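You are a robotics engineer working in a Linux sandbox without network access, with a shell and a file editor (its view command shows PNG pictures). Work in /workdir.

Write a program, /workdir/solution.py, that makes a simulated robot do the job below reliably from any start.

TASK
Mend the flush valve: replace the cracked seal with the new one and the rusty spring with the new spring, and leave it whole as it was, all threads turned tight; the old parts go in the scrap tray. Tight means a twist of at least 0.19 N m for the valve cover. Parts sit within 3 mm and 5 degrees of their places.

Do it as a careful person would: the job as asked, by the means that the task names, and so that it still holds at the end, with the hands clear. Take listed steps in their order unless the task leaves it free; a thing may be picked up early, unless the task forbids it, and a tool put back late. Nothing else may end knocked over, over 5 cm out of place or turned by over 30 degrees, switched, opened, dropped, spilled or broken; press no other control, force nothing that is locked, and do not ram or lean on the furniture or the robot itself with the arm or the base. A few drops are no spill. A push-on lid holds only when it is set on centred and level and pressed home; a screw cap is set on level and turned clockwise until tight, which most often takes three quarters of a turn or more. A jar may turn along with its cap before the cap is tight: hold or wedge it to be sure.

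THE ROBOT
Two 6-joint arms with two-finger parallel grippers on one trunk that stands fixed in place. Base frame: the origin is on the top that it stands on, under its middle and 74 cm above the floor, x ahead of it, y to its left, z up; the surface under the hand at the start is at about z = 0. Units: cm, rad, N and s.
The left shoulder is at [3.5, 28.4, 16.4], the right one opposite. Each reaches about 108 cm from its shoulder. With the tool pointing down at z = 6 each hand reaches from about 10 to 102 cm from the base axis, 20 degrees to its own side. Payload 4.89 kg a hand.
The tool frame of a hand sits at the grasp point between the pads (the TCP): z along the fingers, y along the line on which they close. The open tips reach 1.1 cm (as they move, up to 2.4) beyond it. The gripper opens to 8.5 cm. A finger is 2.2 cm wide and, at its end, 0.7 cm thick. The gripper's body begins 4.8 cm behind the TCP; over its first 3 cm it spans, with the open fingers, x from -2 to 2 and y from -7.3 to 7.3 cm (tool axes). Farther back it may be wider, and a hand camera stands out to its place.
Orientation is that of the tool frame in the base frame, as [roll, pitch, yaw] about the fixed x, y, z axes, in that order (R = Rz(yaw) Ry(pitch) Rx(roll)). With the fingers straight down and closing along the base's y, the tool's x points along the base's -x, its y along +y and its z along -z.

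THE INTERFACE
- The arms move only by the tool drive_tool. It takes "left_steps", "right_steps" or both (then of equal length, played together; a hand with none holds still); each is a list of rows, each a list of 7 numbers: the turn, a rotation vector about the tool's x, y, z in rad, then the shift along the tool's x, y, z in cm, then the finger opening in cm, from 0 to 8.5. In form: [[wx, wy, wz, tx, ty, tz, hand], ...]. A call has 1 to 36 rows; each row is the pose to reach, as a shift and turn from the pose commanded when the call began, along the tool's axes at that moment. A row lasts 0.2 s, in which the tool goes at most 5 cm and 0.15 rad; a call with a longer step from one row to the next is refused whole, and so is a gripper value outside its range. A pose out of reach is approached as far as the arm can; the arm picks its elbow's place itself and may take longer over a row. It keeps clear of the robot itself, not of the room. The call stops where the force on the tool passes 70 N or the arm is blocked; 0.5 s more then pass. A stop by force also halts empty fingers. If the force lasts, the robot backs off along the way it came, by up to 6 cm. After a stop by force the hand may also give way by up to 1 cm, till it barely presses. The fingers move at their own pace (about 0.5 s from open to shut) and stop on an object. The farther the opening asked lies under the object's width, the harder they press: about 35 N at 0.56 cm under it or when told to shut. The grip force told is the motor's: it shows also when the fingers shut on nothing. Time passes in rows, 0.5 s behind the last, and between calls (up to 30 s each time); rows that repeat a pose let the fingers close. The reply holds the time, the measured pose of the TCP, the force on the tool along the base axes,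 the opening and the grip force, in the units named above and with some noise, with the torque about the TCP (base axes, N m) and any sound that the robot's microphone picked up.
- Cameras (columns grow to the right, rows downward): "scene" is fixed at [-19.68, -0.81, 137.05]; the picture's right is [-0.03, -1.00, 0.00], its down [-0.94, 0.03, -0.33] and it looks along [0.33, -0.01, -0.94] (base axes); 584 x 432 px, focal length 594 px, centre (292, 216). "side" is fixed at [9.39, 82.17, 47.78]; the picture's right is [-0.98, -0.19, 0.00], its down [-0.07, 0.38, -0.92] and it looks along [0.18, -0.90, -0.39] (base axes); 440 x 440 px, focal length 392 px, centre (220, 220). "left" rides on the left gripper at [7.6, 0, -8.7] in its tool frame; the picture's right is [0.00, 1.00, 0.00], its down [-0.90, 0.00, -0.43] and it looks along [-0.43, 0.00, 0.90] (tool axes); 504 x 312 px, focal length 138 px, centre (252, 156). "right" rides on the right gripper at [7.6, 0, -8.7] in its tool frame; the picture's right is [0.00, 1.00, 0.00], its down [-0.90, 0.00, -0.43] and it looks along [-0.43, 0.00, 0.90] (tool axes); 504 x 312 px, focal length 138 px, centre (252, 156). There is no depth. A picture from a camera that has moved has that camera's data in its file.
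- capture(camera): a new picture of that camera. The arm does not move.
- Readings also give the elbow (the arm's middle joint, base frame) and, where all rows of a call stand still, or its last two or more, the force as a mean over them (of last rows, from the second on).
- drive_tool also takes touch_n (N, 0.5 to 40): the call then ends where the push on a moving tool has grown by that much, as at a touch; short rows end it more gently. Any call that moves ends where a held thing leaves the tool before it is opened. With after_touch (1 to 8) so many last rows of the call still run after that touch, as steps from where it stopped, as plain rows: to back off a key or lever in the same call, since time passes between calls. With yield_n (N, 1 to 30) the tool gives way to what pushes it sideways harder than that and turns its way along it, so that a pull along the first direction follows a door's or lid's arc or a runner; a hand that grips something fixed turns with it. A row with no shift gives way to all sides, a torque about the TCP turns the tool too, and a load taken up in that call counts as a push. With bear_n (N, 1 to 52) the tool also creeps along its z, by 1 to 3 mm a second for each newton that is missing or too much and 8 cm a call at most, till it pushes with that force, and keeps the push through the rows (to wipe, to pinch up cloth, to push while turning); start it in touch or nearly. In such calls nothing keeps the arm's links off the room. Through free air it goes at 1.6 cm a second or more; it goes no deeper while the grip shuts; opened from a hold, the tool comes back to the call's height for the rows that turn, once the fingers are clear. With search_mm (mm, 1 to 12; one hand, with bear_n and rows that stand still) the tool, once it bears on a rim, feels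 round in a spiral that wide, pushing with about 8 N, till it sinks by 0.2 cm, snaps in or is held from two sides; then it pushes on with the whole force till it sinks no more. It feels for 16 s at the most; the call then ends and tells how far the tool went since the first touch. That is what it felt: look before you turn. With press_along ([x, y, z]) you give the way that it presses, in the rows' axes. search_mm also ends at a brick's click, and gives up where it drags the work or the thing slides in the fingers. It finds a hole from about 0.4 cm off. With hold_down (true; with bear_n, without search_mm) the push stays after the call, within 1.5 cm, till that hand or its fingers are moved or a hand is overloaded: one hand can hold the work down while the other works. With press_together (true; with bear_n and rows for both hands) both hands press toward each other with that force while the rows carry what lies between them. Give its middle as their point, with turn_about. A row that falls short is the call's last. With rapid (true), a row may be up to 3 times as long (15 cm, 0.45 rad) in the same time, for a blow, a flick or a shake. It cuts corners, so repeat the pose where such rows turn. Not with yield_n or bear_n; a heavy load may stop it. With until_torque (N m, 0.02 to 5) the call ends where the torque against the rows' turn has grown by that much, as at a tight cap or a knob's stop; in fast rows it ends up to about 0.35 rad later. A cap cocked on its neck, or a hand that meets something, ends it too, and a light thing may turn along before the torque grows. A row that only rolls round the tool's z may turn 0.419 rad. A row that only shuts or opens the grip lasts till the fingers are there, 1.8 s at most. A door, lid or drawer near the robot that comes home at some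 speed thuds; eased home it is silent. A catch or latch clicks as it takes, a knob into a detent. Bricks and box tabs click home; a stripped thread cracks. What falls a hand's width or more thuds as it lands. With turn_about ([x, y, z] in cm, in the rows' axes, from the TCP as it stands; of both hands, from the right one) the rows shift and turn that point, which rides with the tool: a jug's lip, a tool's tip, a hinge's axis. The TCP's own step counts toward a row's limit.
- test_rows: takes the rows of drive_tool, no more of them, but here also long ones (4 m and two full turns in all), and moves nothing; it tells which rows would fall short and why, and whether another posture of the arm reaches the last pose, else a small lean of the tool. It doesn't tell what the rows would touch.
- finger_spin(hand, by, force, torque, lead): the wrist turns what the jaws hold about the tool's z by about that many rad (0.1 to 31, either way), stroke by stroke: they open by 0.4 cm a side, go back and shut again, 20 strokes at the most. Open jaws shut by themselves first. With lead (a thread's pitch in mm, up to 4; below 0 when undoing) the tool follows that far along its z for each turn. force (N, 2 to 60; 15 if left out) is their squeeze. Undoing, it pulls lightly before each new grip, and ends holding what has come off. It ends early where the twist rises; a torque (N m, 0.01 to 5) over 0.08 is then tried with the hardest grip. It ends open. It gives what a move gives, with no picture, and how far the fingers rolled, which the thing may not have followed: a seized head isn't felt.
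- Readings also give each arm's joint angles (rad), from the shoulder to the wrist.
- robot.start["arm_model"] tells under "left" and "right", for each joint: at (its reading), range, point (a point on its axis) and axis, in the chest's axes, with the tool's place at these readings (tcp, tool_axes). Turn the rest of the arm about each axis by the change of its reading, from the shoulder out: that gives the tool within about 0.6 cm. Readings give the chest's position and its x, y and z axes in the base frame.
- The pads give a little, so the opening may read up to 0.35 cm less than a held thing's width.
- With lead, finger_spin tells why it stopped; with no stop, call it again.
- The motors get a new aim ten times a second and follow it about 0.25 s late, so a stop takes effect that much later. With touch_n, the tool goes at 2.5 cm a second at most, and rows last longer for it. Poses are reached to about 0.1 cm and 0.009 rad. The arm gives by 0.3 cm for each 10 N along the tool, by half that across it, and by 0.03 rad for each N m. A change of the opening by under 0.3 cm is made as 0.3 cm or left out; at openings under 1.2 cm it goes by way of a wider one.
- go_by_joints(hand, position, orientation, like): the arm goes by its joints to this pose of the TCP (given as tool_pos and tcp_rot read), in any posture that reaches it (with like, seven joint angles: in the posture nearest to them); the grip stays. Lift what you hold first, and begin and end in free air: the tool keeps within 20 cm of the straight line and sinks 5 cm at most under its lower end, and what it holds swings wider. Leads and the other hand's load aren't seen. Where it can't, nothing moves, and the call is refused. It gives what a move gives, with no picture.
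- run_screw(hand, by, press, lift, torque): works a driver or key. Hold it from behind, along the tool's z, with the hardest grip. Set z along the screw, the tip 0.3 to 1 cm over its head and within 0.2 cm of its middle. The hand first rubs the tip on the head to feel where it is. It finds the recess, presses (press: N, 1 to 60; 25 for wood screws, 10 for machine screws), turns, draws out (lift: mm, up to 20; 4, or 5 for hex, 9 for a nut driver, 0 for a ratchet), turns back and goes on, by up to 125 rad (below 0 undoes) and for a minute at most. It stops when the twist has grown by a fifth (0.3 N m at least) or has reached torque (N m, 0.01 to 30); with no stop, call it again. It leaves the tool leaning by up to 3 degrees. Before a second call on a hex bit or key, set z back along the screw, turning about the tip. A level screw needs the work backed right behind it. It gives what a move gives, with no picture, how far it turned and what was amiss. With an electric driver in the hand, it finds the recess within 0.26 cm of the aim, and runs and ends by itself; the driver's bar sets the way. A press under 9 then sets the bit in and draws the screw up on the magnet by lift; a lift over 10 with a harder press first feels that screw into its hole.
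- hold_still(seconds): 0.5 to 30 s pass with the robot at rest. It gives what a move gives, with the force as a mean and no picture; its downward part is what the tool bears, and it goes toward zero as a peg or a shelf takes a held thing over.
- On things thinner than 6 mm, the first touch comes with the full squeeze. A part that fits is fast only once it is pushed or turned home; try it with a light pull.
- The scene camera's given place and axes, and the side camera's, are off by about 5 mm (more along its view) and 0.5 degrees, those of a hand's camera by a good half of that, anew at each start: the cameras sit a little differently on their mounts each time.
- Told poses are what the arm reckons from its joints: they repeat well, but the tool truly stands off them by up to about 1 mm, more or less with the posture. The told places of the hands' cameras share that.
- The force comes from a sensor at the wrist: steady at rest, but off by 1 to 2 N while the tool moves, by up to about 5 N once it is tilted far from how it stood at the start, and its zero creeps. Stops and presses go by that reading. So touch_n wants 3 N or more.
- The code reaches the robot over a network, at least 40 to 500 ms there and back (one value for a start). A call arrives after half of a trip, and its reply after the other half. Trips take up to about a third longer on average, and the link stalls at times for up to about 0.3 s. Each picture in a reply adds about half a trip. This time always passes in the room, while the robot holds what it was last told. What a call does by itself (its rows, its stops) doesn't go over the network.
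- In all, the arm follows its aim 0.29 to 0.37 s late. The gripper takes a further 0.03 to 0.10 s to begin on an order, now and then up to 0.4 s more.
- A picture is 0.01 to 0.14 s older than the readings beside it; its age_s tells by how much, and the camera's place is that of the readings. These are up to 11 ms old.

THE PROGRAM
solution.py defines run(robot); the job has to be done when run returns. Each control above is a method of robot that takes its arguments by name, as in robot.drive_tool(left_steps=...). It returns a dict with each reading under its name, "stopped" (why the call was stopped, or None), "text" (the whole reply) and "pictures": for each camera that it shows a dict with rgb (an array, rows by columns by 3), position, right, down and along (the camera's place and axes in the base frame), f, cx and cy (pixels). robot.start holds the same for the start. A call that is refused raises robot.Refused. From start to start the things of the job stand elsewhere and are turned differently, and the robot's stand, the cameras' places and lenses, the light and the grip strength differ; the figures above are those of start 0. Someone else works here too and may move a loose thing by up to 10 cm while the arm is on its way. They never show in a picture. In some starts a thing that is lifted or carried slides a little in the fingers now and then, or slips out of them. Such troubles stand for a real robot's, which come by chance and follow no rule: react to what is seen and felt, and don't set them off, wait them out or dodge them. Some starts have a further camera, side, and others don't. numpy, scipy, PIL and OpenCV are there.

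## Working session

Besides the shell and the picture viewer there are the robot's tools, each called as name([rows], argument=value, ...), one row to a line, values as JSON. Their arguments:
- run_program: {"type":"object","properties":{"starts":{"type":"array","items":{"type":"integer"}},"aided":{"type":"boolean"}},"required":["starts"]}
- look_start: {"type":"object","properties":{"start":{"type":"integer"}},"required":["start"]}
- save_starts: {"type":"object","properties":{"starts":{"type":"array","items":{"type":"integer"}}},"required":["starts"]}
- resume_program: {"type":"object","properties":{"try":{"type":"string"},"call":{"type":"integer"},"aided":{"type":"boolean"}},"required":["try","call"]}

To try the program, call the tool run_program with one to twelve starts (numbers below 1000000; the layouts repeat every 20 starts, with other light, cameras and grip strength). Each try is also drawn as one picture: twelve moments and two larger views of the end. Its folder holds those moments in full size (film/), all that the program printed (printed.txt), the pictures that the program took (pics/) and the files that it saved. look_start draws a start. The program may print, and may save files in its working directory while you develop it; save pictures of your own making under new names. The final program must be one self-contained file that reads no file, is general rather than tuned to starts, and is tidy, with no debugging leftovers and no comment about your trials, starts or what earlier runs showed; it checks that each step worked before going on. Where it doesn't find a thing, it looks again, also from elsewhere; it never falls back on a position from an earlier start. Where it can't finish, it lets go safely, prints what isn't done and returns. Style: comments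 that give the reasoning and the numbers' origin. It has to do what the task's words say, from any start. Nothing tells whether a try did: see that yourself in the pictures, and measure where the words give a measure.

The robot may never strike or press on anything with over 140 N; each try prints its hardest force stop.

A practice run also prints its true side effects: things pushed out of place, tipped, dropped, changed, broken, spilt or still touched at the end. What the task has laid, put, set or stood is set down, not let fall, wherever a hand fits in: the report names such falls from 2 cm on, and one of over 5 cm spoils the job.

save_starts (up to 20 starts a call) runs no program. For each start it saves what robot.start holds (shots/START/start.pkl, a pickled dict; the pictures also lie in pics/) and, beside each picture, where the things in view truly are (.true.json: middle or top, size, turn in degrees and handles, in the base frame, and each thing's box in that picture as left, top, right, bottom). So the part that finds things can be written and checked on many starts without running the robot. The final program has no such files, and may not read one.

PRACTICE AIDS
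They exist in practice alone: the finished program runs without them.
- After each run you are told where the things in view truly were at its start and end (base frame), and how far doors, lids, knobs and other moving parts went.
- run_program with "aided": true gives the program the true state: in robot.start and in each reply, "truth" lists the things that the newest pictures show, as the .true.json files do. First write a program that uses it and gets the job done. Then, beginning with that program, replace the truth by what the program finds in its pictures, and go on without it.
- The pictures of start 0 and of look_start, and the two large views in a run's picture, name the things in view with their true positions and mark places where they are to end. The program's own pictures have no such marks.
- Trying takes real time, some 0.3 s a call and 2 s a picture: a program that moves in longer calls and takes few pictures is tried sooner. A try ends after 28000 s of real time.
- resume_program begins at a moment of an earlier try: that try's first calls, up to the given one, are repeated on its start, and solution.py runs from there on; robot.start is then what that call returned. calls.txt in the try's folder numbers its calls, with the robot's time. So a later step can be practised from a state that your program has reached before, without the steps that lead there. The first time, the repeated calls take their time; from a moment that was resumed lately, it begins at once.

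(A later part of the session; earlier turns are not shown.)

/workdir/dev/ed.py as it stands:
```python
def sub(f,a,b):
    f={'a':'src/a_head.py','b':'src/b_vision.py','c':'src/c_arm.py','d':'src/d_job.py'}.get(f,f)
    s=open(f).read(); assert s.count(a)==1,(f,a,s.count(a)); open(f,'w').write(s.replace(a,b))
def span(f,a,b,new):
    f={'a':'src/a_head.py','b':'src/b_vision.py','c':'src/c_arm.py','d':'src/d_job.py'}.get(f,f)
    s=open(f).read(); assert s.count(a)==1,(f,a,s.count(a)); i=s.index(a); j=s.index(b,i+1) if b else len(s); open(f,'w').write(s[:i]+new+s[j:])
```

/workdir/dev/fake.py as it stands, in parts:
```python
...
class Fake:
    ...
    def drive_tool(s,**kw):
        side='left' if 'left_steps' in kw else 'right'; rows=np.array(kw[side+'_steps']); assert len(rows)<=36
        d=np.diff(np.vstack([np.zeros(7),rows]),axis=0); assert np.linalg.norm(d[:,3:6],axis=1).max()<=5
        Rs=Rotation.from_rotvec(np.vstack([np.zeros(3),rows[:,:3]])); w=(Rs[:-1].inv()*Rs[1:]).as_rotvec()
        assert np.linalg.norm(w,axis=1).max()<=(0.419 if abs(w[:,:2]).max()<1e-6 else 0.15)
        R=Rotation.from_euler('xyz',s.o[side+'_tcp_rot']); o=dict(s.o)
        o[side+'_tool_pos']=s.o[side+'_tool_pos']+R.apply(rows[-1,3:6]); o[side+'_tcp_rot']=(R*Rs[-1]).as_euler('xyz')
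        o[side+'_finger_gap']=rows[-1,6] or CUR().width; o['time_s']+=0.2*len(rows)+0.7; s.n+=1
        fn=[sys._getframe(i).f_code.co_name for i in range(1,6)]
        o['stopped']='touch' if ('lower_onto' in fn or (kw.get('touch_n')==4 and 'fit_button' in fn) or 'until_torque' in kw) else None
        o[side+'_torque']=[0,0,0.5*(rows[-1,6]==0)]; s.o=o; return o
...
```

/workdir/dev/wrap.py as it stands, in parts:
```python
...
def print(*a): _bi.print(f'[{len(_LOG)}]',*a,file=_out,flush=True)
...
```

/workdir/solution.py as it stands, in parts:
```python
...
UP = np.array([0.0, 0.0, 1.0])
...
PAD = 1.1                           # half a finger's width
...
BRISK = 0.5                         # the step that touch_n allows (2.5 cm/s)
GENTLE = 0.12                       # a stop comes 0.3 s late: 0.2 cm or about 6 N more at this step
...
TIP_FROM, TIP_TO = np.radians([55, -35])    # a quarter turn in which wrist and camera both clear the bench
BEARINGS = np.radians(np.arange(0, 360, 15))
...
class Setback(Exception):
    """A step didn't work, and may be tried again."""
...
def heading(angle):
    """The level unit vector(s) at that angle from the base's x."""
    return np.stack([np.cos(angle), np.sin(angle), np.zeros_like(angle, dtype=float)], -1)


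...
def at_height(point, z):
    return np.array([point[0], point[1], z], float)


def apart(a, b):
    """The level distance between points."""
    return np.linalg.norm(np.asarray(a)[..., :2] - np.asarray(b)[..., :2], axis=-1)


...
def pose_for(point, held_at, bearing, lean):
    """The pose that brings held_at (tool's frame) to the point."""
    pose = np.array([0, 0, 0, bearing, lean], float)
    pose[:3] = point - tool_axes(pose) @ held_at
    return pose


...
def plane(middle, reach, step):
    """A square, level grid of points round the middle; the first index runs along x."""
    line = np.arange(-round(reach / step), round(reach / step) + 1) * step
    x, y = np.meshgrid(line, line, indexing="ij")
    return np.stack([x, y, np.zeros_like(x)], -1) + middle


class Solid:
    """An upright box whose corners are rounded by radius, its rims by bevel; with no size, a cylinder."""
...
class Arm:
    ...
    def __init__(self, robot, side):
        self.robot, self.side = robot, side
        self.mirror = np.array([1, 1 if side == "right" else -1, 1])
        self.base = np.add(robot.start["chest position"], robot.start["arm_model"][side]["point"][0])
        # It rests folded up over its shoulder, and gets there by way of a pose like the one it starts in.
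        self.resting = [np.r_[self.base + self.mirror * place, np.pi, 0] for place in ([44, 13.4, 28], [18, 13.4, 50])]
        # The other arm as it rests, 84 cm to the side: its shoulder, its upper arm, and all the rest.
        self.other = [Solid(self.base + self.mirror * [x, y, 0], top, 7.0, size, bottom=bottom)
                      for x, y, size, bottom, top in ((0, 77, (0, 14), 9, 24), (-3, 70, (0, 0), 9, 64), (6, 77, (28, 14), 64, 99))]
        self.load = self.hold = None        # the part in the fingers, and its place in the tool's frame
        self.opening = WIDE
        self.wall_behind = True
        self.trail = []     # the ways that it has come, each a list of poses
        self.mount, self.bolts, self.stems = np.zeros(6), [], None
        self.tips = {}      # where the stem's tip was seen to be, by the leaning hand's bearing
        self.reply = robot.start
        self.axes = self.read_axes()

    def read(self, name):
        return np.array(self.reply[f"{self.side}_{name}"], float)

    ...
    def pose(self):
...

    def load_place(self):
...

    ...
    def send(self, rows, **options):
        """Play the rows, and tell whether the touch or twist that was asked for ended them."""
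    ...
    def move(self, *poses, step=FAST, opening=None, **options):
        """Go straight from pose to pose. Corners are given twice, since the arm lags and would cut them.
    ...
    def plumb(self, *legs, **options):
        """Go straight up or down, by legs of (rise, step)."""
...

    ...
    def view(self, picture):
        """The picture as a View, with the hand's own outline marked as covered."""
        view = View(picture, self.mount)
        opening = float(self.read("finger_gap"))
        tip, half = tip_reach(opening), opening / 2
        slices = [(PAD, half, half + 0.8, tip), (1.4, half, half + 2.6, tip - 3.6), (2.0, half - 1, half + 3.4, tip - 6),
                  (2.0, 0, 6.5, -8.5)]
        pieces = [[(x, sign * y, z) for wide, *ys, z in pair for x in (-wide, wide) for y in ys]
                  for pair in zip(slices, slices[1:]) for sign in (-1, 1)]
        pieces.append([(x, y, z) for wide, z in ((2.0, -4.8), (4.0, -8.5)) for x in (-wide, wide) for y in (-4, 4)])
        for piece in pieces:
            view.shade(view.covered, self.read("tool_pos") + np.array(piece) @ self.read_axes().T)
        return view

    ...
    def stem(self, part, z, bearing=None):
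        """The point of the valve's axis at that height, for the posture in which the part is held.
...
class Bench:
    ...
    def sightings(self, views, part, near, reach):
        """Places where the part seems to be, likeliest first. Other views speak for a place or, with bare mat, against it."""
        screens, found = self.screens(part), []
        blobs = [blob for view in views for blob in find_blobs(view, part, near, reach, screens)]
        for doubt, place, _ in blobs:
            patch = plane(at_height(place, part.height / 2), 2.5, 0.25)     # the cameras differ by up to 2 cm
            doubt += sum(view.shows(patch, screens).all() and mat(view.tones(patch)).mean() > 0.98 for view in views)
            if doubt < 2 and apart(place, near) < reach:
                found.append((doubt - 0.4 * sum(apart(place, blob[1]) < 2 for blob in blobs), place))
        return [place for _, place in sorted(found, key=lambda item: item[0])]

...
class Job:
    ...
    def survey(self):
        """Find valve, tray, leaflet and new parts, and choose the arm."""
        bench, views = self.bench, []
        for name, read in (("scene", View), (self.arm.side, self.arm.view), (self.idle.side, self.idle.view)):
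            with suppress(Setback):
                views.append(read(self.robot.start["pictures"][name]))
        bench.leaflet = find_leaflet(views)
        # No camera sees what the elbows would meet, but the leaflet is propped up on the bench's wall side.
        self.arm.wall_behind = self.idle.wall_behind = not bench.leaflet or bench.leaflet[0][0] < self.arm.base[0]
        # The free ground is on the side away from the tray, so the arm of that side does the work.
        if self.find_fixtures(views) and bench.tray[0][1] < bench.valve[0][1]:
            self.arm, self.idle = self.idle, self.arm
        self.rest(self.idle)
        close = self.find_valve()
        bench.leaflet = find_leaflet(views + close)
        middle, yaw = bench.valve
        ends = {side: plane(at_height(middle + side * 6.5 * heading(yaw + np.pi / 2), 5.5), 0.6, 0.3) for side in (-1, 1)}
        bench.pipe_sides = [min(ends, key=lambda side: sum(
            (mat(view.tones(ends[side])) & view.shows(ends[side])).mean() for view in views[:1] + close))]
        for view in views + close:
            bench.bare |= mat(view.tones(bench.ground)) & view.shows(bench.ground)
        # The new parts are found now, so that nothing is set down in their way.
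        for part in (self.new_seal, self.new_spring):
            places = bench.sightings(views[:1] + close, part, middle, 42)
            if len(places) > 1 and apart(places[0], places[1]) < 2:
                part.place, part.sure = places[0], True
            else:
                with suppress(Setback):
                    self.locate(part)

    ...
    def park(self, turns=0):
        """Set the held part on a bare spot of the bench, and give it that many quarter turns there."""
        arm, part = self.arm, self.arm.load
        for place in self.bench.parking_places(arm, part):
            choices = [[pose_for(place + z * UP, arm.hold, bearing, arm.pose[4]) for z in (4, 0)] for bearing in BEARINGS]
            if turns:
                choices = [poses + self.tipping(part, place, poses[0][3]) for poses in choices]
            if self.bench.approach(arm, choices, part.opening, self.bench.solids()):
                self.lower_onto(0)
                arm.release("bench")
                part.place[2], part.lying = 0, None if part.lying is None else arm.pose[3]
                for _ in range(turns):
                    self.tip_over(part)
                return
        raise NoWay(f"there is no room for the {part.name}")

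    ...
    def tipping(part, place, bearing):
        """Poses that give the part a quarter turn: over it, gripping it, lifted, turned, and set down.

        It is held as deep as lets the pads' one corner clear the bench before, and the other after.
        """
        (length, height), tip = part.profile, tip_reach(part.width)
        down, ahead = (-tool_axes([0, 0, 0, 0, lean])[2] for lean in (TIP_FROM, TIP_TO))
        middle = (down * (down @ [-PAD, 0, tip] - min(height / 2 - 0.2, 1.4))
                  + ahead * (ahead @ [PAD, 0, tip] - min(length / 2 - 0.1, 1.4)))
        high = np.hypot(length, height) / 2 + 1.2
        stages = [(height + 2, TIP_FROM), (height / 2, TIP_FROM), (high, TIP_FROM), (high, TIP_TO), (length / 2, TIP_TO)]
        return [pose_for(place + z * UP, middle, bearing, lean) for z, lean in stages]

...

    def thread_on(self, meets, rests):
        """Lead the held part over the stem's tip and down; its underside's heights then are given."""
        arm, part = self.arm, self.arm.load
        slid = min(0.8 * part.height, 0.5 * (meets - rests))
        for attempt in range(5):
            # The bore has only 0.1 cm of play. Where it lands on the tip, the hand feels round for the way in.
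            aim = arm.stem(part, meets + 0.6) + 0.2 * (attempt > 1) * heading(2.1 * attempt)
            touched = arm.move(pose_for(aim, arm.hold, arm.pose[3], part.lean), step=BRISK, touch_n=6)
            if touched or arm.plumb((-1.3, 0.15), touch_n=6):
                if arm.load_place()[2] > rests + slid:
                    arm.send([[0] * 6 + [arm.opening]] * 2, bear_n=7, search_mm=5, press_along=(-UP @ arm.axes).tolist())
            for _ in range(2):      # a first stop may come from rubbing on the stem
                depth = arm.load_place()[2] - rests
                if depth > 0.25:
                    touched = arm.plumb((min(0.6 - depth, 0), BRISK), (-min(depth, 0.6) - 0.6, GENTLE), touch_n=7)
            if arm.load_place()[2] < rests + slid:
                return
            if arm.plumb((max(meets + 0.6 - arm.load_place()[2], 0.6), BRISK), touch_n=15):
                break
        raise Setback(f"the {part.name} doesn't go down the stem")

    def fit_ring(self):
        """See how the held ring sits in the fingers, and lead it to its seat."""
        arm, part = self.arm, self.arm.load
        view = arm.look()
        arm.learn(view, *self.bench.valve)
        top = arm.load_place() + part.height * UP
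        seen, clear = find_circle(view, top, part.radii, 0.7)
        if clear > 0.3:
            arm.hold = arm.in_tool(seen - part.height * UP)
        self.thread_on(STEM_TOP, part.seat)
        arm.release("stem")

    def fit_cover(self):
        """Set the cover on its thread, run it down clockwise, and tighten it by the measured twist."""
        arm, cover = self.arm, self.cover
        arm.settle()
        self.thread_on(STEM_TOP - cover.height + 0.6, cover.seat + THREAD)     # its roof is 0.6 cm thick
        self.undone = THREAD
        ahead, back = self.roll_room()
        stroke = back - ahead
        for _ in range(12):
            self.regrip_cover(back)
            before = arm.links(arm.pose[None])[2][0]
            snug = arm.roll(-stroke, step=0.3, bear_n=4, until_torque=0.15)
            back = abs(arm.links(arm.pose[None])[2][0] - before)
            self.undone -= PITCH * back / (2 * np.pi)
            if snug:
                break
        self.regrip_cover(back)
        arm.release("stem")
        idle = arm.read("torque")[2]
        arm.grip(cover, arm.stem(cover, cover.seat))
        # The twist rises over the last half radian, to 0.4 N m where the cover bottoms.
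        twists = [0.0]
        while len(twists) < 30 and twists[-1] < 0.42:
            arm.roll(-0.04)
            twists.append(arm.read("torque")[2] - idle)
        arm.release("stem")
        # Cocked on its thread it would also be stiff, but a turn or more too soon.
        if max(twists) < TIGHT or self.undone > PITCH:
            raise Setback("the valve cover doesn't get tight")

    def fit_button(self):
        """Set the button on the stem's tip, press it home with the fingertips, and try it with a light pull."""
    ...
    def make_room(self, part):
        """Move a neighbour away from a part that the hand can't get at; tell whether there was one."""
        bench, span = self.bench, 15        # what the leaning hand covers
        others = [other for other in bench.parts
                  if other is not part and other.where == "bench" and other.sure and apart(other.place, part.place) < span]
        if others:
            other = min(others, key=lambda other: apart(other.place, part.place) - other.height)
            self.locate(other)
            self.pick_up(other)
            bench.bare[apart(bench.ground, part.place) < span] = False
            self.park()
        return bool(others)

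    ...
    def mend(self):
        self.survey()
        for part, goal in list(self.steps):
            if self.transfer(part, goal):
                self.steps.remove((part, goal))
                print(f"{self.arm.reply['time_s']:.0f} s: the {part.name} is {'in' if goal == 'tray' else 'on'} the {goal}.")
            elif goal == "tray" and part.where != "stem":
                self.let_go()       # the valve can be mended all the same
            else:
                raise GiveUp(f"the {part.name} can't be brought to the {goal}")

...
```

```bash
cd /workdir && cat > /tmp/e.py <<'E'
exec(open('dev/ed.py').read())
span('c','''        self.other = [Solid(''','''        self.load = self.hold''','''        pieces = (0, 77, (0, 14), 9, 24), (-3, 70, (0, 0), 9, 64), (6, 77, (28, 14), 64, 99)
        self.other = [Solid(self.base + self.mirror * [x, y, 0], top, 7.0, size, bottom=bottom)
                      for x, y, size, bottom, top in pieces]
''')
span('c','''        slices = [(PAD''','''        pieces = [[(x, sign''','''        # Cuts through a finger from its tip back: half its width, its inner and outer side, and the cut's z.
        slices = [(PAD, half, half + 0.8, tip), (1.4, half, half + 2.6, tip - 3.6),
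                  (2.0, half - 1, half + 3.4, tip - 6), (2.0, 0, 6.5, -8.5)]
''')
sub('d','''"""Places where the part seems to be, likeliest first. Other views speak for a place or, with bare mat, against it."""''','''"""Places where the part seems to be, likeliest first. The views speak for or against each other's."""''')
sub('d','''        ends = {side: plane(at_height(middle + side * 6.5 * heading(yaw + np.pi / 2), 5.5), 0.6, 0.3) for side in (-1, 1)}
''','''        # The pipe is on the side where less of the mat shows at the place of its nut.
        ends = {side: plane(at_height(middle + side * 6.0 * heading(yaw + np.pi / 2), 5.2), 0.6, 0.3)
                for side in (-1, 1)}
''')
sub('d','''for z in (4, 0)] for bearing in BEARINGS]''','''for z in (4, 0)]
                       for bearing in BEARINGS]''')
sub('d','''(high, TIP_FROM), (high, TIP_TO), (length / 2, TIP_TO)]''','''(high, TIP_FROM),
                  (high, TIP_TO), (length / 2, TIP_TO)]''')
span('d','''    def thread_on(self''','''    def fit_ring''','''    def thread_on(self, meets, rests):
        """Lead the held part down the stem, given its underside's height as it meets the tip and as it rests."""
        arm, part = self.arm, self.arm.load
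        seated = rests + min(0.8 * part.height, 0.5 * (meets - rests))      # it may have slid down in the fingers
        for attempt in range(5):
            # The bore has only 0.1 cm of play. Where it lands on the tip, the hand feels round for the way in.
            aim = arm.stem(part, meets + 0.6) + 0.2 * (attempt > 1) * heading(attempt * 2 * np.pi / 3)
            touched = arm.move(pose_for(aim, arm.hold, arm.pose[3], part.lean), step=BRISK, touch_n=6)
            if (touched or arm.plumb((-1.3, 0.15), touch_n=6)) and arm.load_place()[2] > seated:
                arm.send([[0] * 6 + [arm.opening]] * 2, bear_n=7, search_mm=5, press_along=(-UP @ arm.axes).tolist())
            for _ in range(3):      # a stop may come from rubbing on the stem
                depth = arm.load_place()[2] - rests
                if depth > 0.25:
                    arm.plumb((min(0.6 - depth, 0), BRISK), (-min(depth, 0.6) - 0.6, GENTLE), touch_n=7)
            # The seat's height proves the stack below, whose thinnest part measures 1 cm.
            if arm.load_place()[2] < rests - 0.45:
                raise Setback(f"the {part.name} finds nothing to rest on")
            if arm.load_place()[2] < seated:
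                return
            if arm.plumb((max(meets + 0.6 - arm.load_place()[2], 0.6), BRISK), touch_n=15):
                break
        raise Setback(f"the {part.name} doesn't go down the stem")

''')
sub('d','''        others = [other for other in bench.parts
                  if other is not part and other.where == "bench" and other.sure and apart(other.place, part.place) < span]''','''        others = [other for other in bench.parts if other is not part and other.where == "bench"
                  and other.sure and apart(other.place, part.place) < span]''')
sub('d','''                print(f"{self.arm.reply['time_s']:.0f} s: the {part.name} is {'in' if goal == 'tray' else 'on'} the {goal}.")''','''                print(f"The {part.name} is {'in' if goal == 'tray' else 'on'} the {goal}.")''')
sub('d','''            raise Setback("the valve cover doesn't get tight")
''','''            raise Setback("the valve cover doesn't get tight")
        print(f"The valve cover took a twist of {max(twists):.2f} N m.")
''')
E
python /tmp/e.py; awk 'length>120{print FILENAME": "FNR": "length}' src/*.py; sed -i "s/o\['stopped'\]='touch' if ('lower_onto' in fn or/o[side+'_tool_pos']=o[side+'_tool_pos']+[0,0,0.6*(kw.get('touch_n')==7)]\n        o['stopped']='touch' if ('lower_onto' in fn or/" dev/fake.py; timeout 100 python dev/fake2.py 8 12; cat src/*.py > solution.py
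```

```text
8 0 t 401 cpu 4 []
9 0 t 422 cpu 4 []
10 0 t 406 cpu 4 []
11 0 t 403 cpu 4 []
```

run_program(starts=[1000,1001,1002,1003,1004,1005,1006,1007,1008,1009,1010,1011], aided=false)

```text
start 1000: the program ran to its end; ended at 543 s after 322 calls; force stops 0; side effects: none; picture: runs/023_start1000/film.png
truly, at the start (base frame, cm): new seal middle [9.9, -20.9, 0.5], turned 164.0 degrees; new spring middle [16.2, -30.9, 1.0], turned -36.0 degrees; valve cover middle [19.3, 0.0, 11.5], turned -90.0 degrees; push button middle [19.3, 0.0, 17.6], turned -90.0 degrees; scrap top [22.8, 27.0, 0.4], turned -90.0 degrees; leaflet middle [44.5, -13.8, 13.3], turned -108.0 degrees
truly, at the end (base frame, cm): new seal middle [19.3, 0.0, 9.0], turned -107.0 degrees; new spring middle [19.4, 0.0, 13.0], turned -5.0 degrees; valve cover middle [19.3, 0.0, 11.5], turned 112.0 degrees; push button middle [19.3, 0.0, 17.6], turned -75.0 degrees; cracked seal middle [22.5, 29.0, 0.9], turned 135.0 degrees; rusty spring middle [22.8, 23.4, 1.4], turned -105.0 degrees; scrap top [22.8, 27.0, 0.4], turned -90.0 degrees
The push button is on the bench.
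The valve cover is on the bench.
The spring retainer is on the bench.
The rusty spring is in the tray.
The strainer is on the bench.
The piston is on the bench.
The cracked seal is in the tray.
The new seal is on the stem.
The piston is on the stem.
The strainer is on the stem.
The new spring is on the stem.
The spring retainer is on the stem.
The valve cover took a twist of 0.69 N m.
The valve cover is on the stem.
The push button is on the stem.
The valve is mended.

start 1001: the program ran to its end; ended at 559 s after 338 calls; force stops 0; side effects: none; picture: runs/023_start1001/film.png
truly, at the start (base frame, cm): new seal middle [10.0, -22.8, 0.5], turned 114.0 degrees; new spring middle [29.9, -14.7, 1.0], turned 59.0 degrees; valve cover middle [24.3, -5.0, 11.5], turned -90.0 degrees; push button middle [24.3, -5.0, 17.6], turned -90.0 degrees; scrap top [27.8, 22.0, 0.4], turned -90.0 degrees; leaflet middle [58.8, -12.0, 13.3], turned -91.0 degrees
truly, at the end (base frame, cm): new seal middle [24.3, -4.9, 9.0], turned -125.0 degrees; piston middle [24.3, -5.0, 10.2], turned -87.0 degrees; strainer middle [24.2, -5.0, 11.5], turned -91.0 degrees; new spring middle [24.2, -5.0, 13.0], turned 178.0 degrees; spring retainer middle [24.3, -4.9, 14.5], turned -53.0 degrees; valve cover middle [24.3, -5.0, 11.5], turned 109.0 degrees; push button middle [24.3, -5.0, 17.6], turned -75.0 degrees; cracked seal middle [27.5, 22.9, 0.9], turned -180.0 degrees; rusty spring middle [27.7, 18.4, 1.4], turned -135.0 degrees; scrap top [27.8, 22.0, 0.4], turned -90.0 degrees
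The push button is on the bench.
The valve cover is on the bench.
The spring retainer is on the bench.
The rusty spring is in the tray.
The strainer is on the bench.
The piston is on the bench.
The cracked seal is in the tray.
The new seal is on the stem.
The piston is on the stem.
The strainer is on the stem.
The new spring is on the stem.
Setback: the spring retainer isn't where it was.
The spring retainer is on the stem.
The valve cover took a twist of 0.56 N m.
The valve cover is on the stem.
The push button is on the stem.
The valve is mended.

start 1002: the program ran to its end; ended at 541 s after 318 calls; force stops 0; side effects: none; picture: runs/023_start1002/film.png
truly, at the start (base frame, cm): new seal middle [34.9, -26.9, 0.5], turned 67.0 degrees; new spring middle [22.5, -40.6, 1.0], turned 78.0 degrees; valve cover middle [24.3, -15.0, 11.5], turned -90.0 degrees; push button middle [24.3, -15.0, 17.6], turned -90.0 degrees; scrap top [27.8, 12.0, 0.4], turned -90.0 degrees; leaflet middle [58.0, -16.8, 13.3], turned -82.0 degrees
truly, at the end (base frame, cm): new seal middle [24.3, -15.0, 9.0], turned -173.0 degrees; new spring middle [24.4, -14.9, 13.0], turned -177.0 degrees; valve cover middle [24.3, -15.0, 11.5], turned 87.0 degrees; push button middle [24.3, -15.0, 17.6], turned -90.0 degrees; cracked seal middle [28.0, 12.6, 0.9], turned -164.0 degrees; rusty spring middle [28.1, 8.3, 1.4], turned -164.0 degrees; scrap top [27.8, 12.0, 0.4], turned -90.0 degrees
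The push button is on the bench.
The valve cover is on the bench.
The spring retainer is on the bench.
The rusty spring is in the tray.
The strainer is on the bench.
The piston is on the bench.
The cracked seal is in the tray.
The new seal is on the stem.
The piston is on the stem.
The strainer is on the stem.
The new spring is on the stem.
The spring retainer is on the stem.
The valve cover took a twist of 0.62 N m.
The valve cover is on the stem.
The push button is on the stem.
The valve is mended.

start 1003: the program ran to its end; ended at 563 s after 320 calls; force stops 0; side effects: none; picture: runs/023_start1003/film.png
truly, at the start (base frame, cm): new seal middle [22.9, -21.9, 0.5], turned -173.0 degrees; new spring middle [28.3, -28.7, 1.0], turned 45.0 degrees; valve cover middle [19.3, -10.0, 11.5], turned -90.0 degrees; push button middle [19.3, -10.0, 17.6], turned -90.0 degrees; scrap top [22.8, 17.0, 0.4], turned -90.0 degrees; leaflet middle [48.9, -9.9, 13.3], turned -84.0 degrees
truly, at the end (base frame, cm): new seal middle [19.3, -10.0, 9.0], turned 22.0 degrees; new spring middle [19.3, -9.8, 13.0], turned 149.0 degrees; valve cover middle [19.3, -10.0, 11.5], turned 96.0 degrees; push button middle [19.3, -10.0, 17.6], turned -105.0 degrees; cracked seal middle [22.7, 17.7, 0.9], turned 135.0 degrees; rusty spring middle [22.8, 13.2, 1.4], turned 180.0 degrees; scrap top [22.8, 17.0, 0.4], turned -90.0 degrees
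The push button is on the bench.
The valve cover is on the bench.
The spring retainer is on the bench.
The rusty spring is in the tray.
The strainer is on the bench.
The piston is on the bench.
The cracked seal is in the tray.
The new seal is on the stem.
The piston is on the stem.
The strainer is on the stem.
The new spring is on the stem.
The spring retainer is on the stem.
The valve cover took a twist of 0.69 N m.
The valve cover is on the stem.
The push button is on the stem.
The valve is mended.

start 1004: the program ran to its end; ended at 656 s after 370 calls; force stops 0; side effects: none; picture: runs/023_start1004/film.png
truly, at the start (base frame, cm): new seal middle [20.3, -23.4, 0.5], turned 17.0 degrees; new spring middle [24.5, -14.3, 1.0], turned 16.0 degrees; valve cover middle [19.3, 0.0, 11.5], turned -90.0 degrees; push button middle [19.3, 0.0, 17.6], turned -90.0 degrees; scrap top [22.8, 27.0, 0.4], turned -90.0 degrees; leaflet middle [50.6, 12.2, 13.3], turned -74.0 degrees
truly, at the end (base frame, cm): new seal middle [19.3, 0.0, 9.0], turned 151.0 degrees; piston middle [19.4, 0.0, 10.2], turned 174.0 degrees; strainer middle [19.3, 0.0, 11.5], turned -90.0 degrees; new spring middle [19.4, 0.0, 13.0], turned -44.0 degrees; spring retainer middle [19.3, 0.0, 14.5], turned -76.0 degrees; valve cover middle [19.3, 0.0, 11.5], turned 110.0 degrees; push button middle [19.3, 0.0, 17.6], turned -91.0 degrees; cracked seal middle [22.5, 29.2, 0.9], turned 135.0 degrees; rusty spring middle [22.8, 23.7, 1.4], turned -104.0 degrees; scrap top [22.8, 27.0, 0.4], turned -90.0 degrees
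The push button is on the bench.
The valve cover is on the bench.
The spring retainer is on the bench.
The rusty spring is in the tray.
The strainer is on the bench.
The piston is on the bench.
The cracked seal is in the tray.
The new seal is on the stem.
Setback: the piston has slipped out of the fingers.
The piston is on the stem.
The strainer is on the stem.
The new spring is on the stem.
The spring retainer is on the stem.
The valve cover took a twist of 0.98 N m.
The valve cover is on the stem.
The push button is on the stem.
The valve is mended.

start 1005: the program ran to its end; ended at 548 s after 319 calls; force stops 0; side effects: none; picture: runs/023_start1005/film.png
truly, at the start (base frame, cm): new seal middle [10.3, 9.6, 0.5], turned -32.0 degrees; new spring middle [5.0, -16.3, 1.0], turned -67.0 degrees; valve cover middle [19.3, 0.0, 11.5], turned -90.0 degrees; push button middle [19.3, 0.0, 17.6], turned -90.0 degrees; scrap top [22.8, 27.0, 0.4], turned -90.0 degrees; leaflet middle [58.6, -4.7, 13.3], turned -79.0 degrees
truly, at the end (base frame, cm): new seal middle [19.3, 0.0, 9.0], turned 74.0 degrees; valve cover middle [19.3, 0.0, 11.5], turned 110.0 degrees; push button middle [19.3, 0.0, 17.6], turned -75.0 degrees; cracked seal middle [22.6, 28.9, 0.9], turned 118.0 degrees; rusty spring middle [22.8, 23.5, 1.4], turned -120.0 degrees; scrap top [22.8, 27.0, 0.4], turned -90.0 degrees
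The push button is on the bench.
The valve cover is on the bench.
The spring retainer is on the bench.
The rusty spring is in the tray.
The strainer is on the bench.
The piston is on the bench.
The cracked seal is in the tray.
The new seal is on the stem.
The piston is on the stem.
The strainer is on the stem.
The new spring is on the stem.
The spring retainer is on the stem.
The valve cover took a twist of 0.63 N m.
The valve cover is on the stem.
The push button is on the stem.
The valve is mended.

start 1006: the program ran to its end; ended at 567 s after 329 calls; force stops 0; side effects: none; picture: runs/023_start1006/film.png
truly, at the start (base frame, cm): new seal middle [23.6, -16.8, 0.5], turned -63.0 degrees; new spring middle [13.3, -19.3, 1.0], turned 30.0 degrees; valve cover middle [19.3, -5.0, 11.5], turned -90.0 degrees; push button middle [19.3, -5.0, 17.6], turned -90.0 degrees; scrap top [22.8, 22.0, 0.4], turned -90.0 degrees; leaflet middle [51.2, 1.3, 13.3], turned -78.0 degrees
truly, at the end (base frame, cm): new seal middle [19.3, -5.0, 9.0], turned 12.0 degrees; new spring middle [19.3, -5.0, 13.0], turned 1.0 degrees; valve cover middle [19.3, -5.0, 11.5], turned 106.0 degrees; push button middle [19.3, -5.0, 17.6], turned -90.0 degrees; cracked seal middle [22.7, 23.0, 0.9], turned -166.0 degrees; rusty spring middle [22.5, 18.7, 1.4], turned -122.0 degrees; scrap top [22.8, 22.0, 0.4], turned -90.0 degrees
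The push button is on the bench.
The valve cover is on the bench.
The spring retainer is on the bench.
The rusty spring is in the tray.
The strainer is on the bench.
The piston is on the bench.
The cracked seal is in the tray.
The new seal is on the stem.
Setback: the piston isn't where it was.
The piston is on the stem.
The strainer is on the stem.
The new spring is on the stem.
The spring retainer is on the stem.
The valve cover took a twist of 0.67 N m.
The valve cover is on the stem.
The push button is on the stem.
The valve is mended.

start 1007: the program ran to its end; ended at 910 s after 632 calls; force stops 0; side effects: fv seal old on the floor; fv seal old was dropped, not set down; picture: runs/023_start1007/film.png
truly, at the start (base frame, cm): new seal middle [21.3, -20.4, 0.5], turned 22.0 degrees; new spring middle [28.8, -28.7, 1.0], turned -166.0 degrees; valve cover middle [24.3, -10.0, 11.5], turned -90.0 degrees; push button middle [24.3, -10.0, 17.6], turned -90.0 degrees; scrap top [27.8, 17.0, 0.4], turned -90.0 degrees; leaflet middle [60.0, -6.4, 13.3], turned -105.0 degrees
truly, at the end (base frame, cm): new seal middle [24.3, -10.0, 9.0], turned -128.0 degrees; piston middle [24.3, -10.0, 10.2], turned 91.0 degrees; strainer middle [24.3, -9.9, 11.5], turned -49.0 degrees; valve cover middle [24.3, -10.0, 11.5], turned 100.0 degrees; push button middle [24.3, -10.0, 17.6], turned -90.0 degrees; rusty spring middle [27.7, 13.2, 1.4], turned -164.0 degrees; scrap top [27.8, 17.0, 0.4], turned -90.0 degrees
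The push button is on the bench.
The valve cover is on the bench.
The spring retainer is on the bench.
The rusty spring is in the tray.
The strainer is on the bench.
The piston is on the bench.
Setback: the cracked seal has slipped out of the fingers.
Setback: the cracked seal isn't where it was.
Setback: the cracked seal is nowhere to be seen.
Setback: the cracked seal isn't where it was.
Setback: the cracked seal is nowhere to be seen.
Setback: the cracked seal is nowhere to be seen.
The new seal is on the stem.
Setback: the piston isn't where it was.
The piston is on the stem.
The strainer is on the stem.
The new spring is on the stem.
The spring retainer is on the stem.
The valve cover took a twist of 0.57 N m.
The valve cover is on the stem.
The push button is on the stem.
Not done: the cracked seal to the tray

start 1008: the program ran to its end; ended at 560 s after 319 calls; force stops 0; side effects: none; picture: runs/023_start1008/film.png
truly, at the start (base frame, cm): new seal middle [21.5, -12.4, 0.5], turned 113.0 degrees; new spring middle [9.0, -7.3, 1.0], turned -109.0 degrees; valve cover middle [19.3, 0.0, 11.5], turned -90.0 degrees; push button middle [19.3, 0.0, 17.6], turned -90.0 degrees; scrap top [22.8, 27.0, 0.4], turned -90.0 degrees; leaflet middle [58.3, 11.0, 13.3], turned -96.0 degrees
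truly, at the end (base frame, cm): new seal middle [19.4, 0.0, 9.0], turned -81.0 degrees; new spring middle [19.4, 0.0, 13.0], turned 32.0 degrees; valve cover middle [19.3, 0.0, 11.5], turned 108.0 degrees; push button middle [19.3, 0.0, 17.6], turned -90.0 degrees; cracked seal middle [22.5, 29.0, 0.9], turned 135.0 degrees; rusty spring middle [22.6, 23.5, 1.4], turned -105.0 degrees; scrap top [22.8, 27.0, 0.4], turned -90.0 degrees
The push button is on the bench.
The valve cover is on the bench.
The spring retainer is on the bench.
The rusty spring is in the tray.
The strainer is on the bench.
The piston is on the bench.
The cracked seal is in the tray.
The new seal is on the stem.
The piston is on the stem.
The strainer is on the stem.
The new spring is on the stem.
The spring retainer is on the stem.
The valve cover took a twist of 0.60 N m.
The valve cover is on the stem.
The push button is on the stem.
The valve is mended.

start 1009: the program ran to its end; ended at 631 s after 329 calls; force stops 0; side effects: none; picture: runs/023_start1009/film.png
truly, at the start (base frame, cm): new seal middle [39.1, -16.9, 0.5], turned 71.0 degrees; new spring middle [30.2, -29.0, 1.0], turned -147.0 degrees; valve cover middle [24.3, -15.0, 11.5], turned -90.0 degrees; push button middle [24.3, -15.0, 17.6], turned -90.0 degrees; scrap top [27.8, 12.0, 0.4], turned -90.0 degrees; leaflet middle [57.9, -12.5, 13.3], turned -87.0 degrees
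truly, at the end (base frame, cm): new seal middle [24.4, -15.0, 9.0], turned 175.0 degrees; new spring middle [24.5, -15.0, 13.0], turned -43.0 degrees; valve cover middle [24.3, -15.0, 11.5], turned 93.0 degrees; push button middle [24.3, -15.0, 17.6], turned -105.0 degrees; cracked seal middle [27.7, 14.3, 0.9], turned -164.0 degrees; rusty spring middle [27.8, 8.3, 1.4], turned -165.0 degrees; scrap top [27.8, 12.0, 0.4], turned -90.0 degrees
The push button is on the bench.
The valve cover is on the bench.
The spring retainer is on the bench.
The rusty spring is in the tray.
The strainer is on the bench.
The piston is on the bench.
The cracked seal is in the tray.
The new seal is on the stem.
The piston is on the stem.
Setback: the strainer isn't where it was.
The strainer is on the stem.
The new spring is on the stem.
The spring retainer is on the stem.
The valve cover took a twist of 0.98 N m.
The valve cover is on the stem.
The push button is on the stem.
The valve is mended.

start 1010: the program ran to its end; ended at 632 s after 322 calls; force stops 0; side effects: none; picture: runs/023_start1010/film.png
truly, at the start (base frame, cm): new seal middle [13.3, -15.0, 0.5], turned -151.0 degrees; new spring middle [30.6, -9.5, 1.0], turned -150.0 degrees; valve cover middle [24.3, -5.0, 11.5], turned -90.0 degrees; push button middle [24.3, -5.0, 17.6], turned -90.0 degrees; scrap top [27.8, 22.0, 0.4], turned -90.0 degrees; leaflet middle [57.9, -3.1, 13.3], turned -83.0 degrees; scrap tray middle [27.8, 22.0, 1.5], turned -90.0 degrees
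truly, at the end (base frame, cm): new seal middle [24.4, -5.0, 9.0], turned -2.0 degrees; new spring middle [24.4, -5.0, 13.0], turned -7.0 degrees; valve cover middle [24.3, -5.0, 11.5], turned 95.0 degrees; push button middle [24.3, -5.0, 17.6], turned -81.0 degrees; cracked seal middle [27.5, 22.8, 0.9], turned -179.0 degrees; rusty spring middle [27.5, 18.2, 1.4], turned -134.0 degrees; scrap top [27.8, 22.0, 0.4], turned -90.0 degrees
The push button is on the bench.
The valve cover is on the bench.
The spring retainer is on the bench.
The rusty spring is in the tray.
The strainer is on the bench.
The piston is on the bench.
The cracked seal is in the tray.
The new seal is on the stem.
The piston is on the stem.
The strainer is on the stem.
The new spring is on the stem.
The spring retainer is on the stem.
The valve cover took a twist of 0.60 N m.
The valve cover is on the stem.
The push button is on the stem.
The valve is mended.

start 1011: the program ran to its end; ended at 544 s after 323 calls; force stops 0; side effects: none; picture: runs/023_start1011/film.png
truly, at the start (base frame, cm): new seal middle [23.5, -20.5, 0.5], turned 176.0 degrees; new spring middle [30.8, -15.6, 1.0], turned 157.0 degrees; valve cover middle [24.3, -5.0, 11.5], turned -90.0 degrees; push button middle [24.3, -5.0, 17.6], turned -90.0 degrees; scrap top [27.8, 22.0, 0.4], turned -90.0 degrees; leaflet middle [59.2, 8.3, 13.3], turned -100.0 degrees; scrap tray middle [27.8, 22.0, 1.5], turned -90.0 degrees
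truly, at the end (base frame, cm): new seal middle [24.3, -5.0, 9.0], turned -64.0 degrees; new spring middle [24.3, -4.9, 13.0], turned -83.0 degrees; valve cover middle [24.3, -5.0, 11.5], turned 96.0 degrees; push button middle [24.3, -5.0, 17.6], turned -90.0 degrees; cracked seal middle [27.5, 23.0, 0.9], turned -179.0 degrees; rusty spring middle [27.5, 18.5, 1.4], turned -135.0 degrees; scrap top [27.8, 22.0, 0.4], turned -90.0 degrees
The push button is on the bench.
The valve cover is on the bench.
The spring retainer is on the bench.
The rusty spring is in the tray.
The strainer is on the bench.
The piston is on the bench.
The cracked seal is in the tray.
The new seal is on the stem.
The piston is on the stem.
The strainer is on the stem.
The new spring is on the stem.
The spring retainer is on the stem.
The valve cover took a twist of 1.13 N m.
The valve cover is on the stem.
The push button is on the stem.
The valve is mended.
```

```bash
cd /workdir && cat src/*.py | cmp - solution.py && echo same && wc -l solution.py && ls runs/023_start1007 && cat runs/023_start1007/printed.txt && ls runs/023_start1007/film
```

```text
same
1560 solution.py
calls.txt
film
film.png
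pics
printed.txt
solution.py
The push button is on the bench.
The valve cover is on the bench.
The spring retainer is on the bench.
The rusty spring is in the tray.
The strainer is on the bench.
The piston is on the bench.
Setback: the cracked seal has slipped out of the fingers.
Setback: the cracked seal isn't where it was.
Setback: the cracked seal is nowhere to be seen.
Setback: the cracked seal isn't where it was.
Setback: the cracked seal is nowhere to be seen.
Setback: the cracked seal is nowhere to be seen.
The new seal is on the stem.
Setback: the piston isn't where it was.
The piston is on the stem.
The strainer is on the stem.
The new spring is on the stem.
The spring retainer is on the stem.
The valve cover took a twist of 0.57 N m.
The valve cover is on the stem.
The push button is on the stem.
Not done: the cracked seal to the tray
00_0s.png
01_47s.png
02_126s.png
03_202s.png
04_296s.png
05_425s.png
06_463s.png
07_522s.png
08_548s.png
09_609s.png
10_837s.png
11_910s.png
```

View /workdir/runs/023_start1007/film.png

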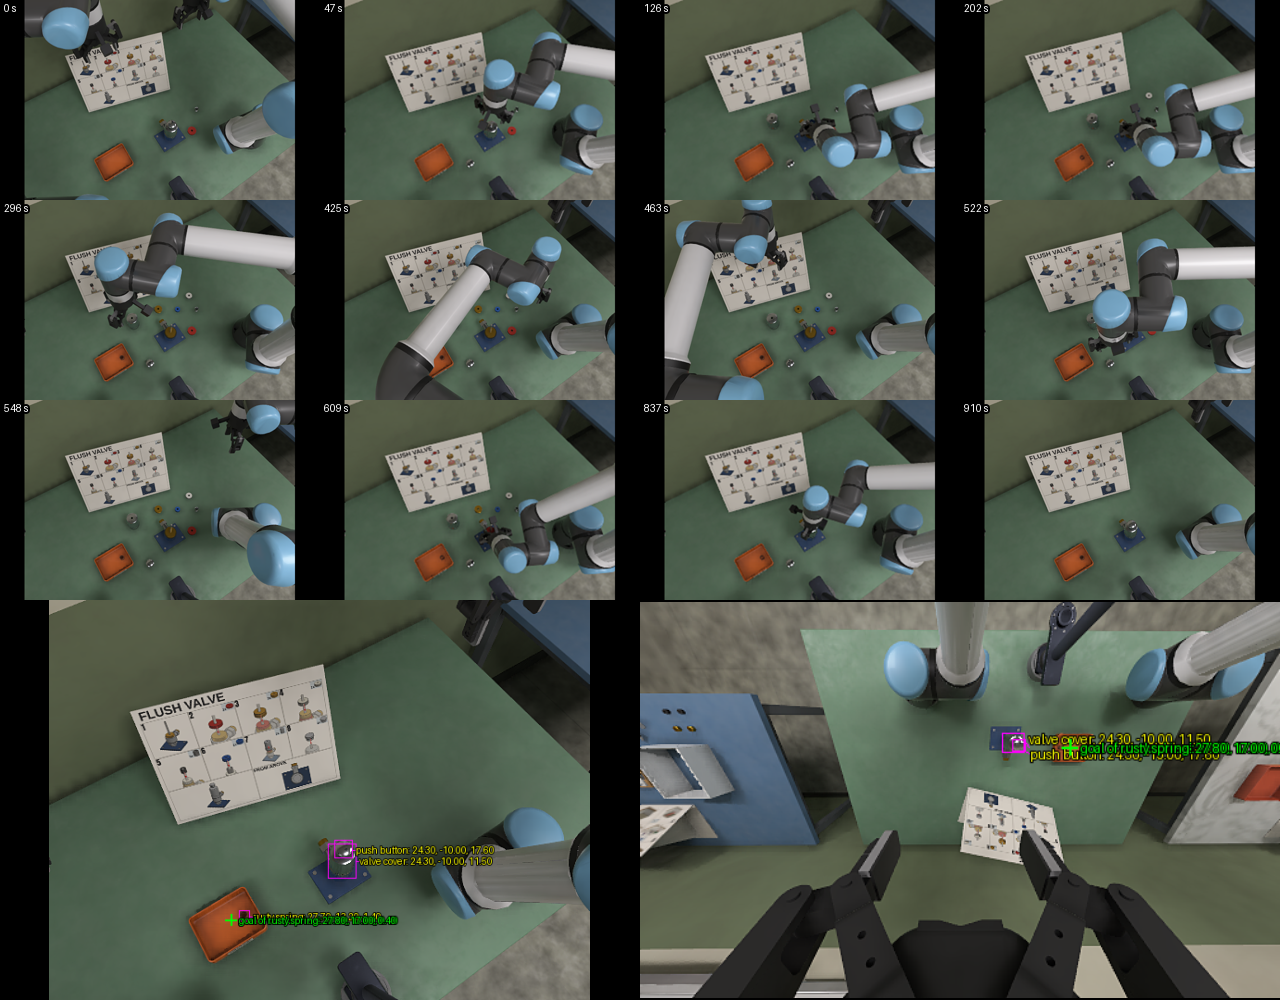

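```bash
cd /workdir && awk '{print}' runs/023_start1007/calls.txt | cut -c1-220 | sed -n 120,190p; ls runs/023_start1007/pics | head -100 | tr '\n' ' '
```

```text
120 243.1 s drive_tool
121 243.4 s test_rows
122 247.6 s drive_tool
123 248.9 s drive_tool
124 249.9 s drive_tool
125 250.1 s test_rows
126 252.5 s drive_tool
127 253.4 s drive_tool
128 253.5 s capture
129 254.0 s test_rows
130 256.9 s drive_tool
131 257.9 s drive_tool
132 258.0 s capture
133 258.2 s capture
134 258.4 s capture
135 258.7 s test_rows
136 258.9 s test_rows
137 259.0 s test_rows
138 264.9 s drive_tool
139 265.9 s drive_tool
140 266.0 s capture
141 266.2 s test_rows
142 266.4 s test_rows
143 274.2 s drive_tool
144 275.2 s drive_tool
145 275.3 s capture
146 276.4 s drive_tool
147 276.6 s test_rows
148 276.7 s test_rows
149 278.5 s drive_tool
150 279.5 s drive_tool
151 279.6 s capture
152 279.8 s test_rows
153 283.0 s drive_tool
154 284.0 s drive_tool
155 284.1 s capture
156 284.2 s capture
157 284.4 s capture
158 284.8 s test_rows
159 290.0 s drive_tool
160 290.9 s drive_tool
161 291.0 s capture
162 291.2 s test_rows
163 294.6 s drive_tool
164 295.6 s drive_tool
165 295.7 s capture
166 295.9 s capture
167 296.0 s capture
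168 296.3 s test_rows
169 300.9 s drive_tool
170 301.9 s drive_tool
171 301.9 s capture
172 302.2 s test_rows
173 302.3 s test_rows
174 302.4 s test_rows
175 302.5 s test_rows
176 306.5 s drive_tool
177 307.5 s drive_tool
178 307.6 s capture
179 307.8 s test_rows
180 311.6 s drive_tool
181 312.5 s drive_tool
182 312.6 s capture
183 312.8 s capture
184 312.9 s capture
185 313.2 s test_rows
186 319.1 s drive_tool
187 320.1 s drive_tool
188 320.2 s capture
189 320.4 s capture
190 320.5 s capture
000_left.json 000_left.png 000_right.json 000_right.png 000_scene.json 000_scene.png 000_side.json 000_side.png 012_right.json 012_right.png 015_right.json 015_right.png 019_right.json 019_right.png 022_right.json 022_right.png 027_right.json 027_right.png 043_right.json 043_right.png 084_right.json 084_right.png 098_right.json 098_right.png 106_right.json 106_right.png 116_right.json 116_right.png 120_right.json 120_right.png 134_right.json 134_right.png 147_right.json 147_right.png 159_right.json 159_right.png 164_right.json 164_right.png 165_scene.json 165_scene.png 166_side.json 166_side.png 172_right.json 172_right.png 178_right.json 178_right.png 184_right.json 184_right.png 188_right.json 188_right.png 189_scene.json 189_scene.png 190_side.json 190_side.png 194_right.json 194_right.png 198_right.json 198_right.png 199_scene.json 199_scene.png 200_side.json 200_side.png 204_right.json 204_right.png 211_right.json 211_right.png 216_right.json 216_right.png 217_scene.json 217_scene.png 218_side.json 218_side.png 222_right.json 222_right.png 223_scene.json 223_scene.png 224_side.json 224_side.png 228_right.json 228_right.png 232_right.json 232_right.png 233_scene.json 233_scene.png 234_side.json 234_side.png 238_right.json 238_right.png 239_scene.json 239_scene.png 240_side.json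 240_side.png 244_right.json 244_right.png 245_scene.json 245_scene.png 246_side.json 246_side.png 250_right.json 250_right.png 
```

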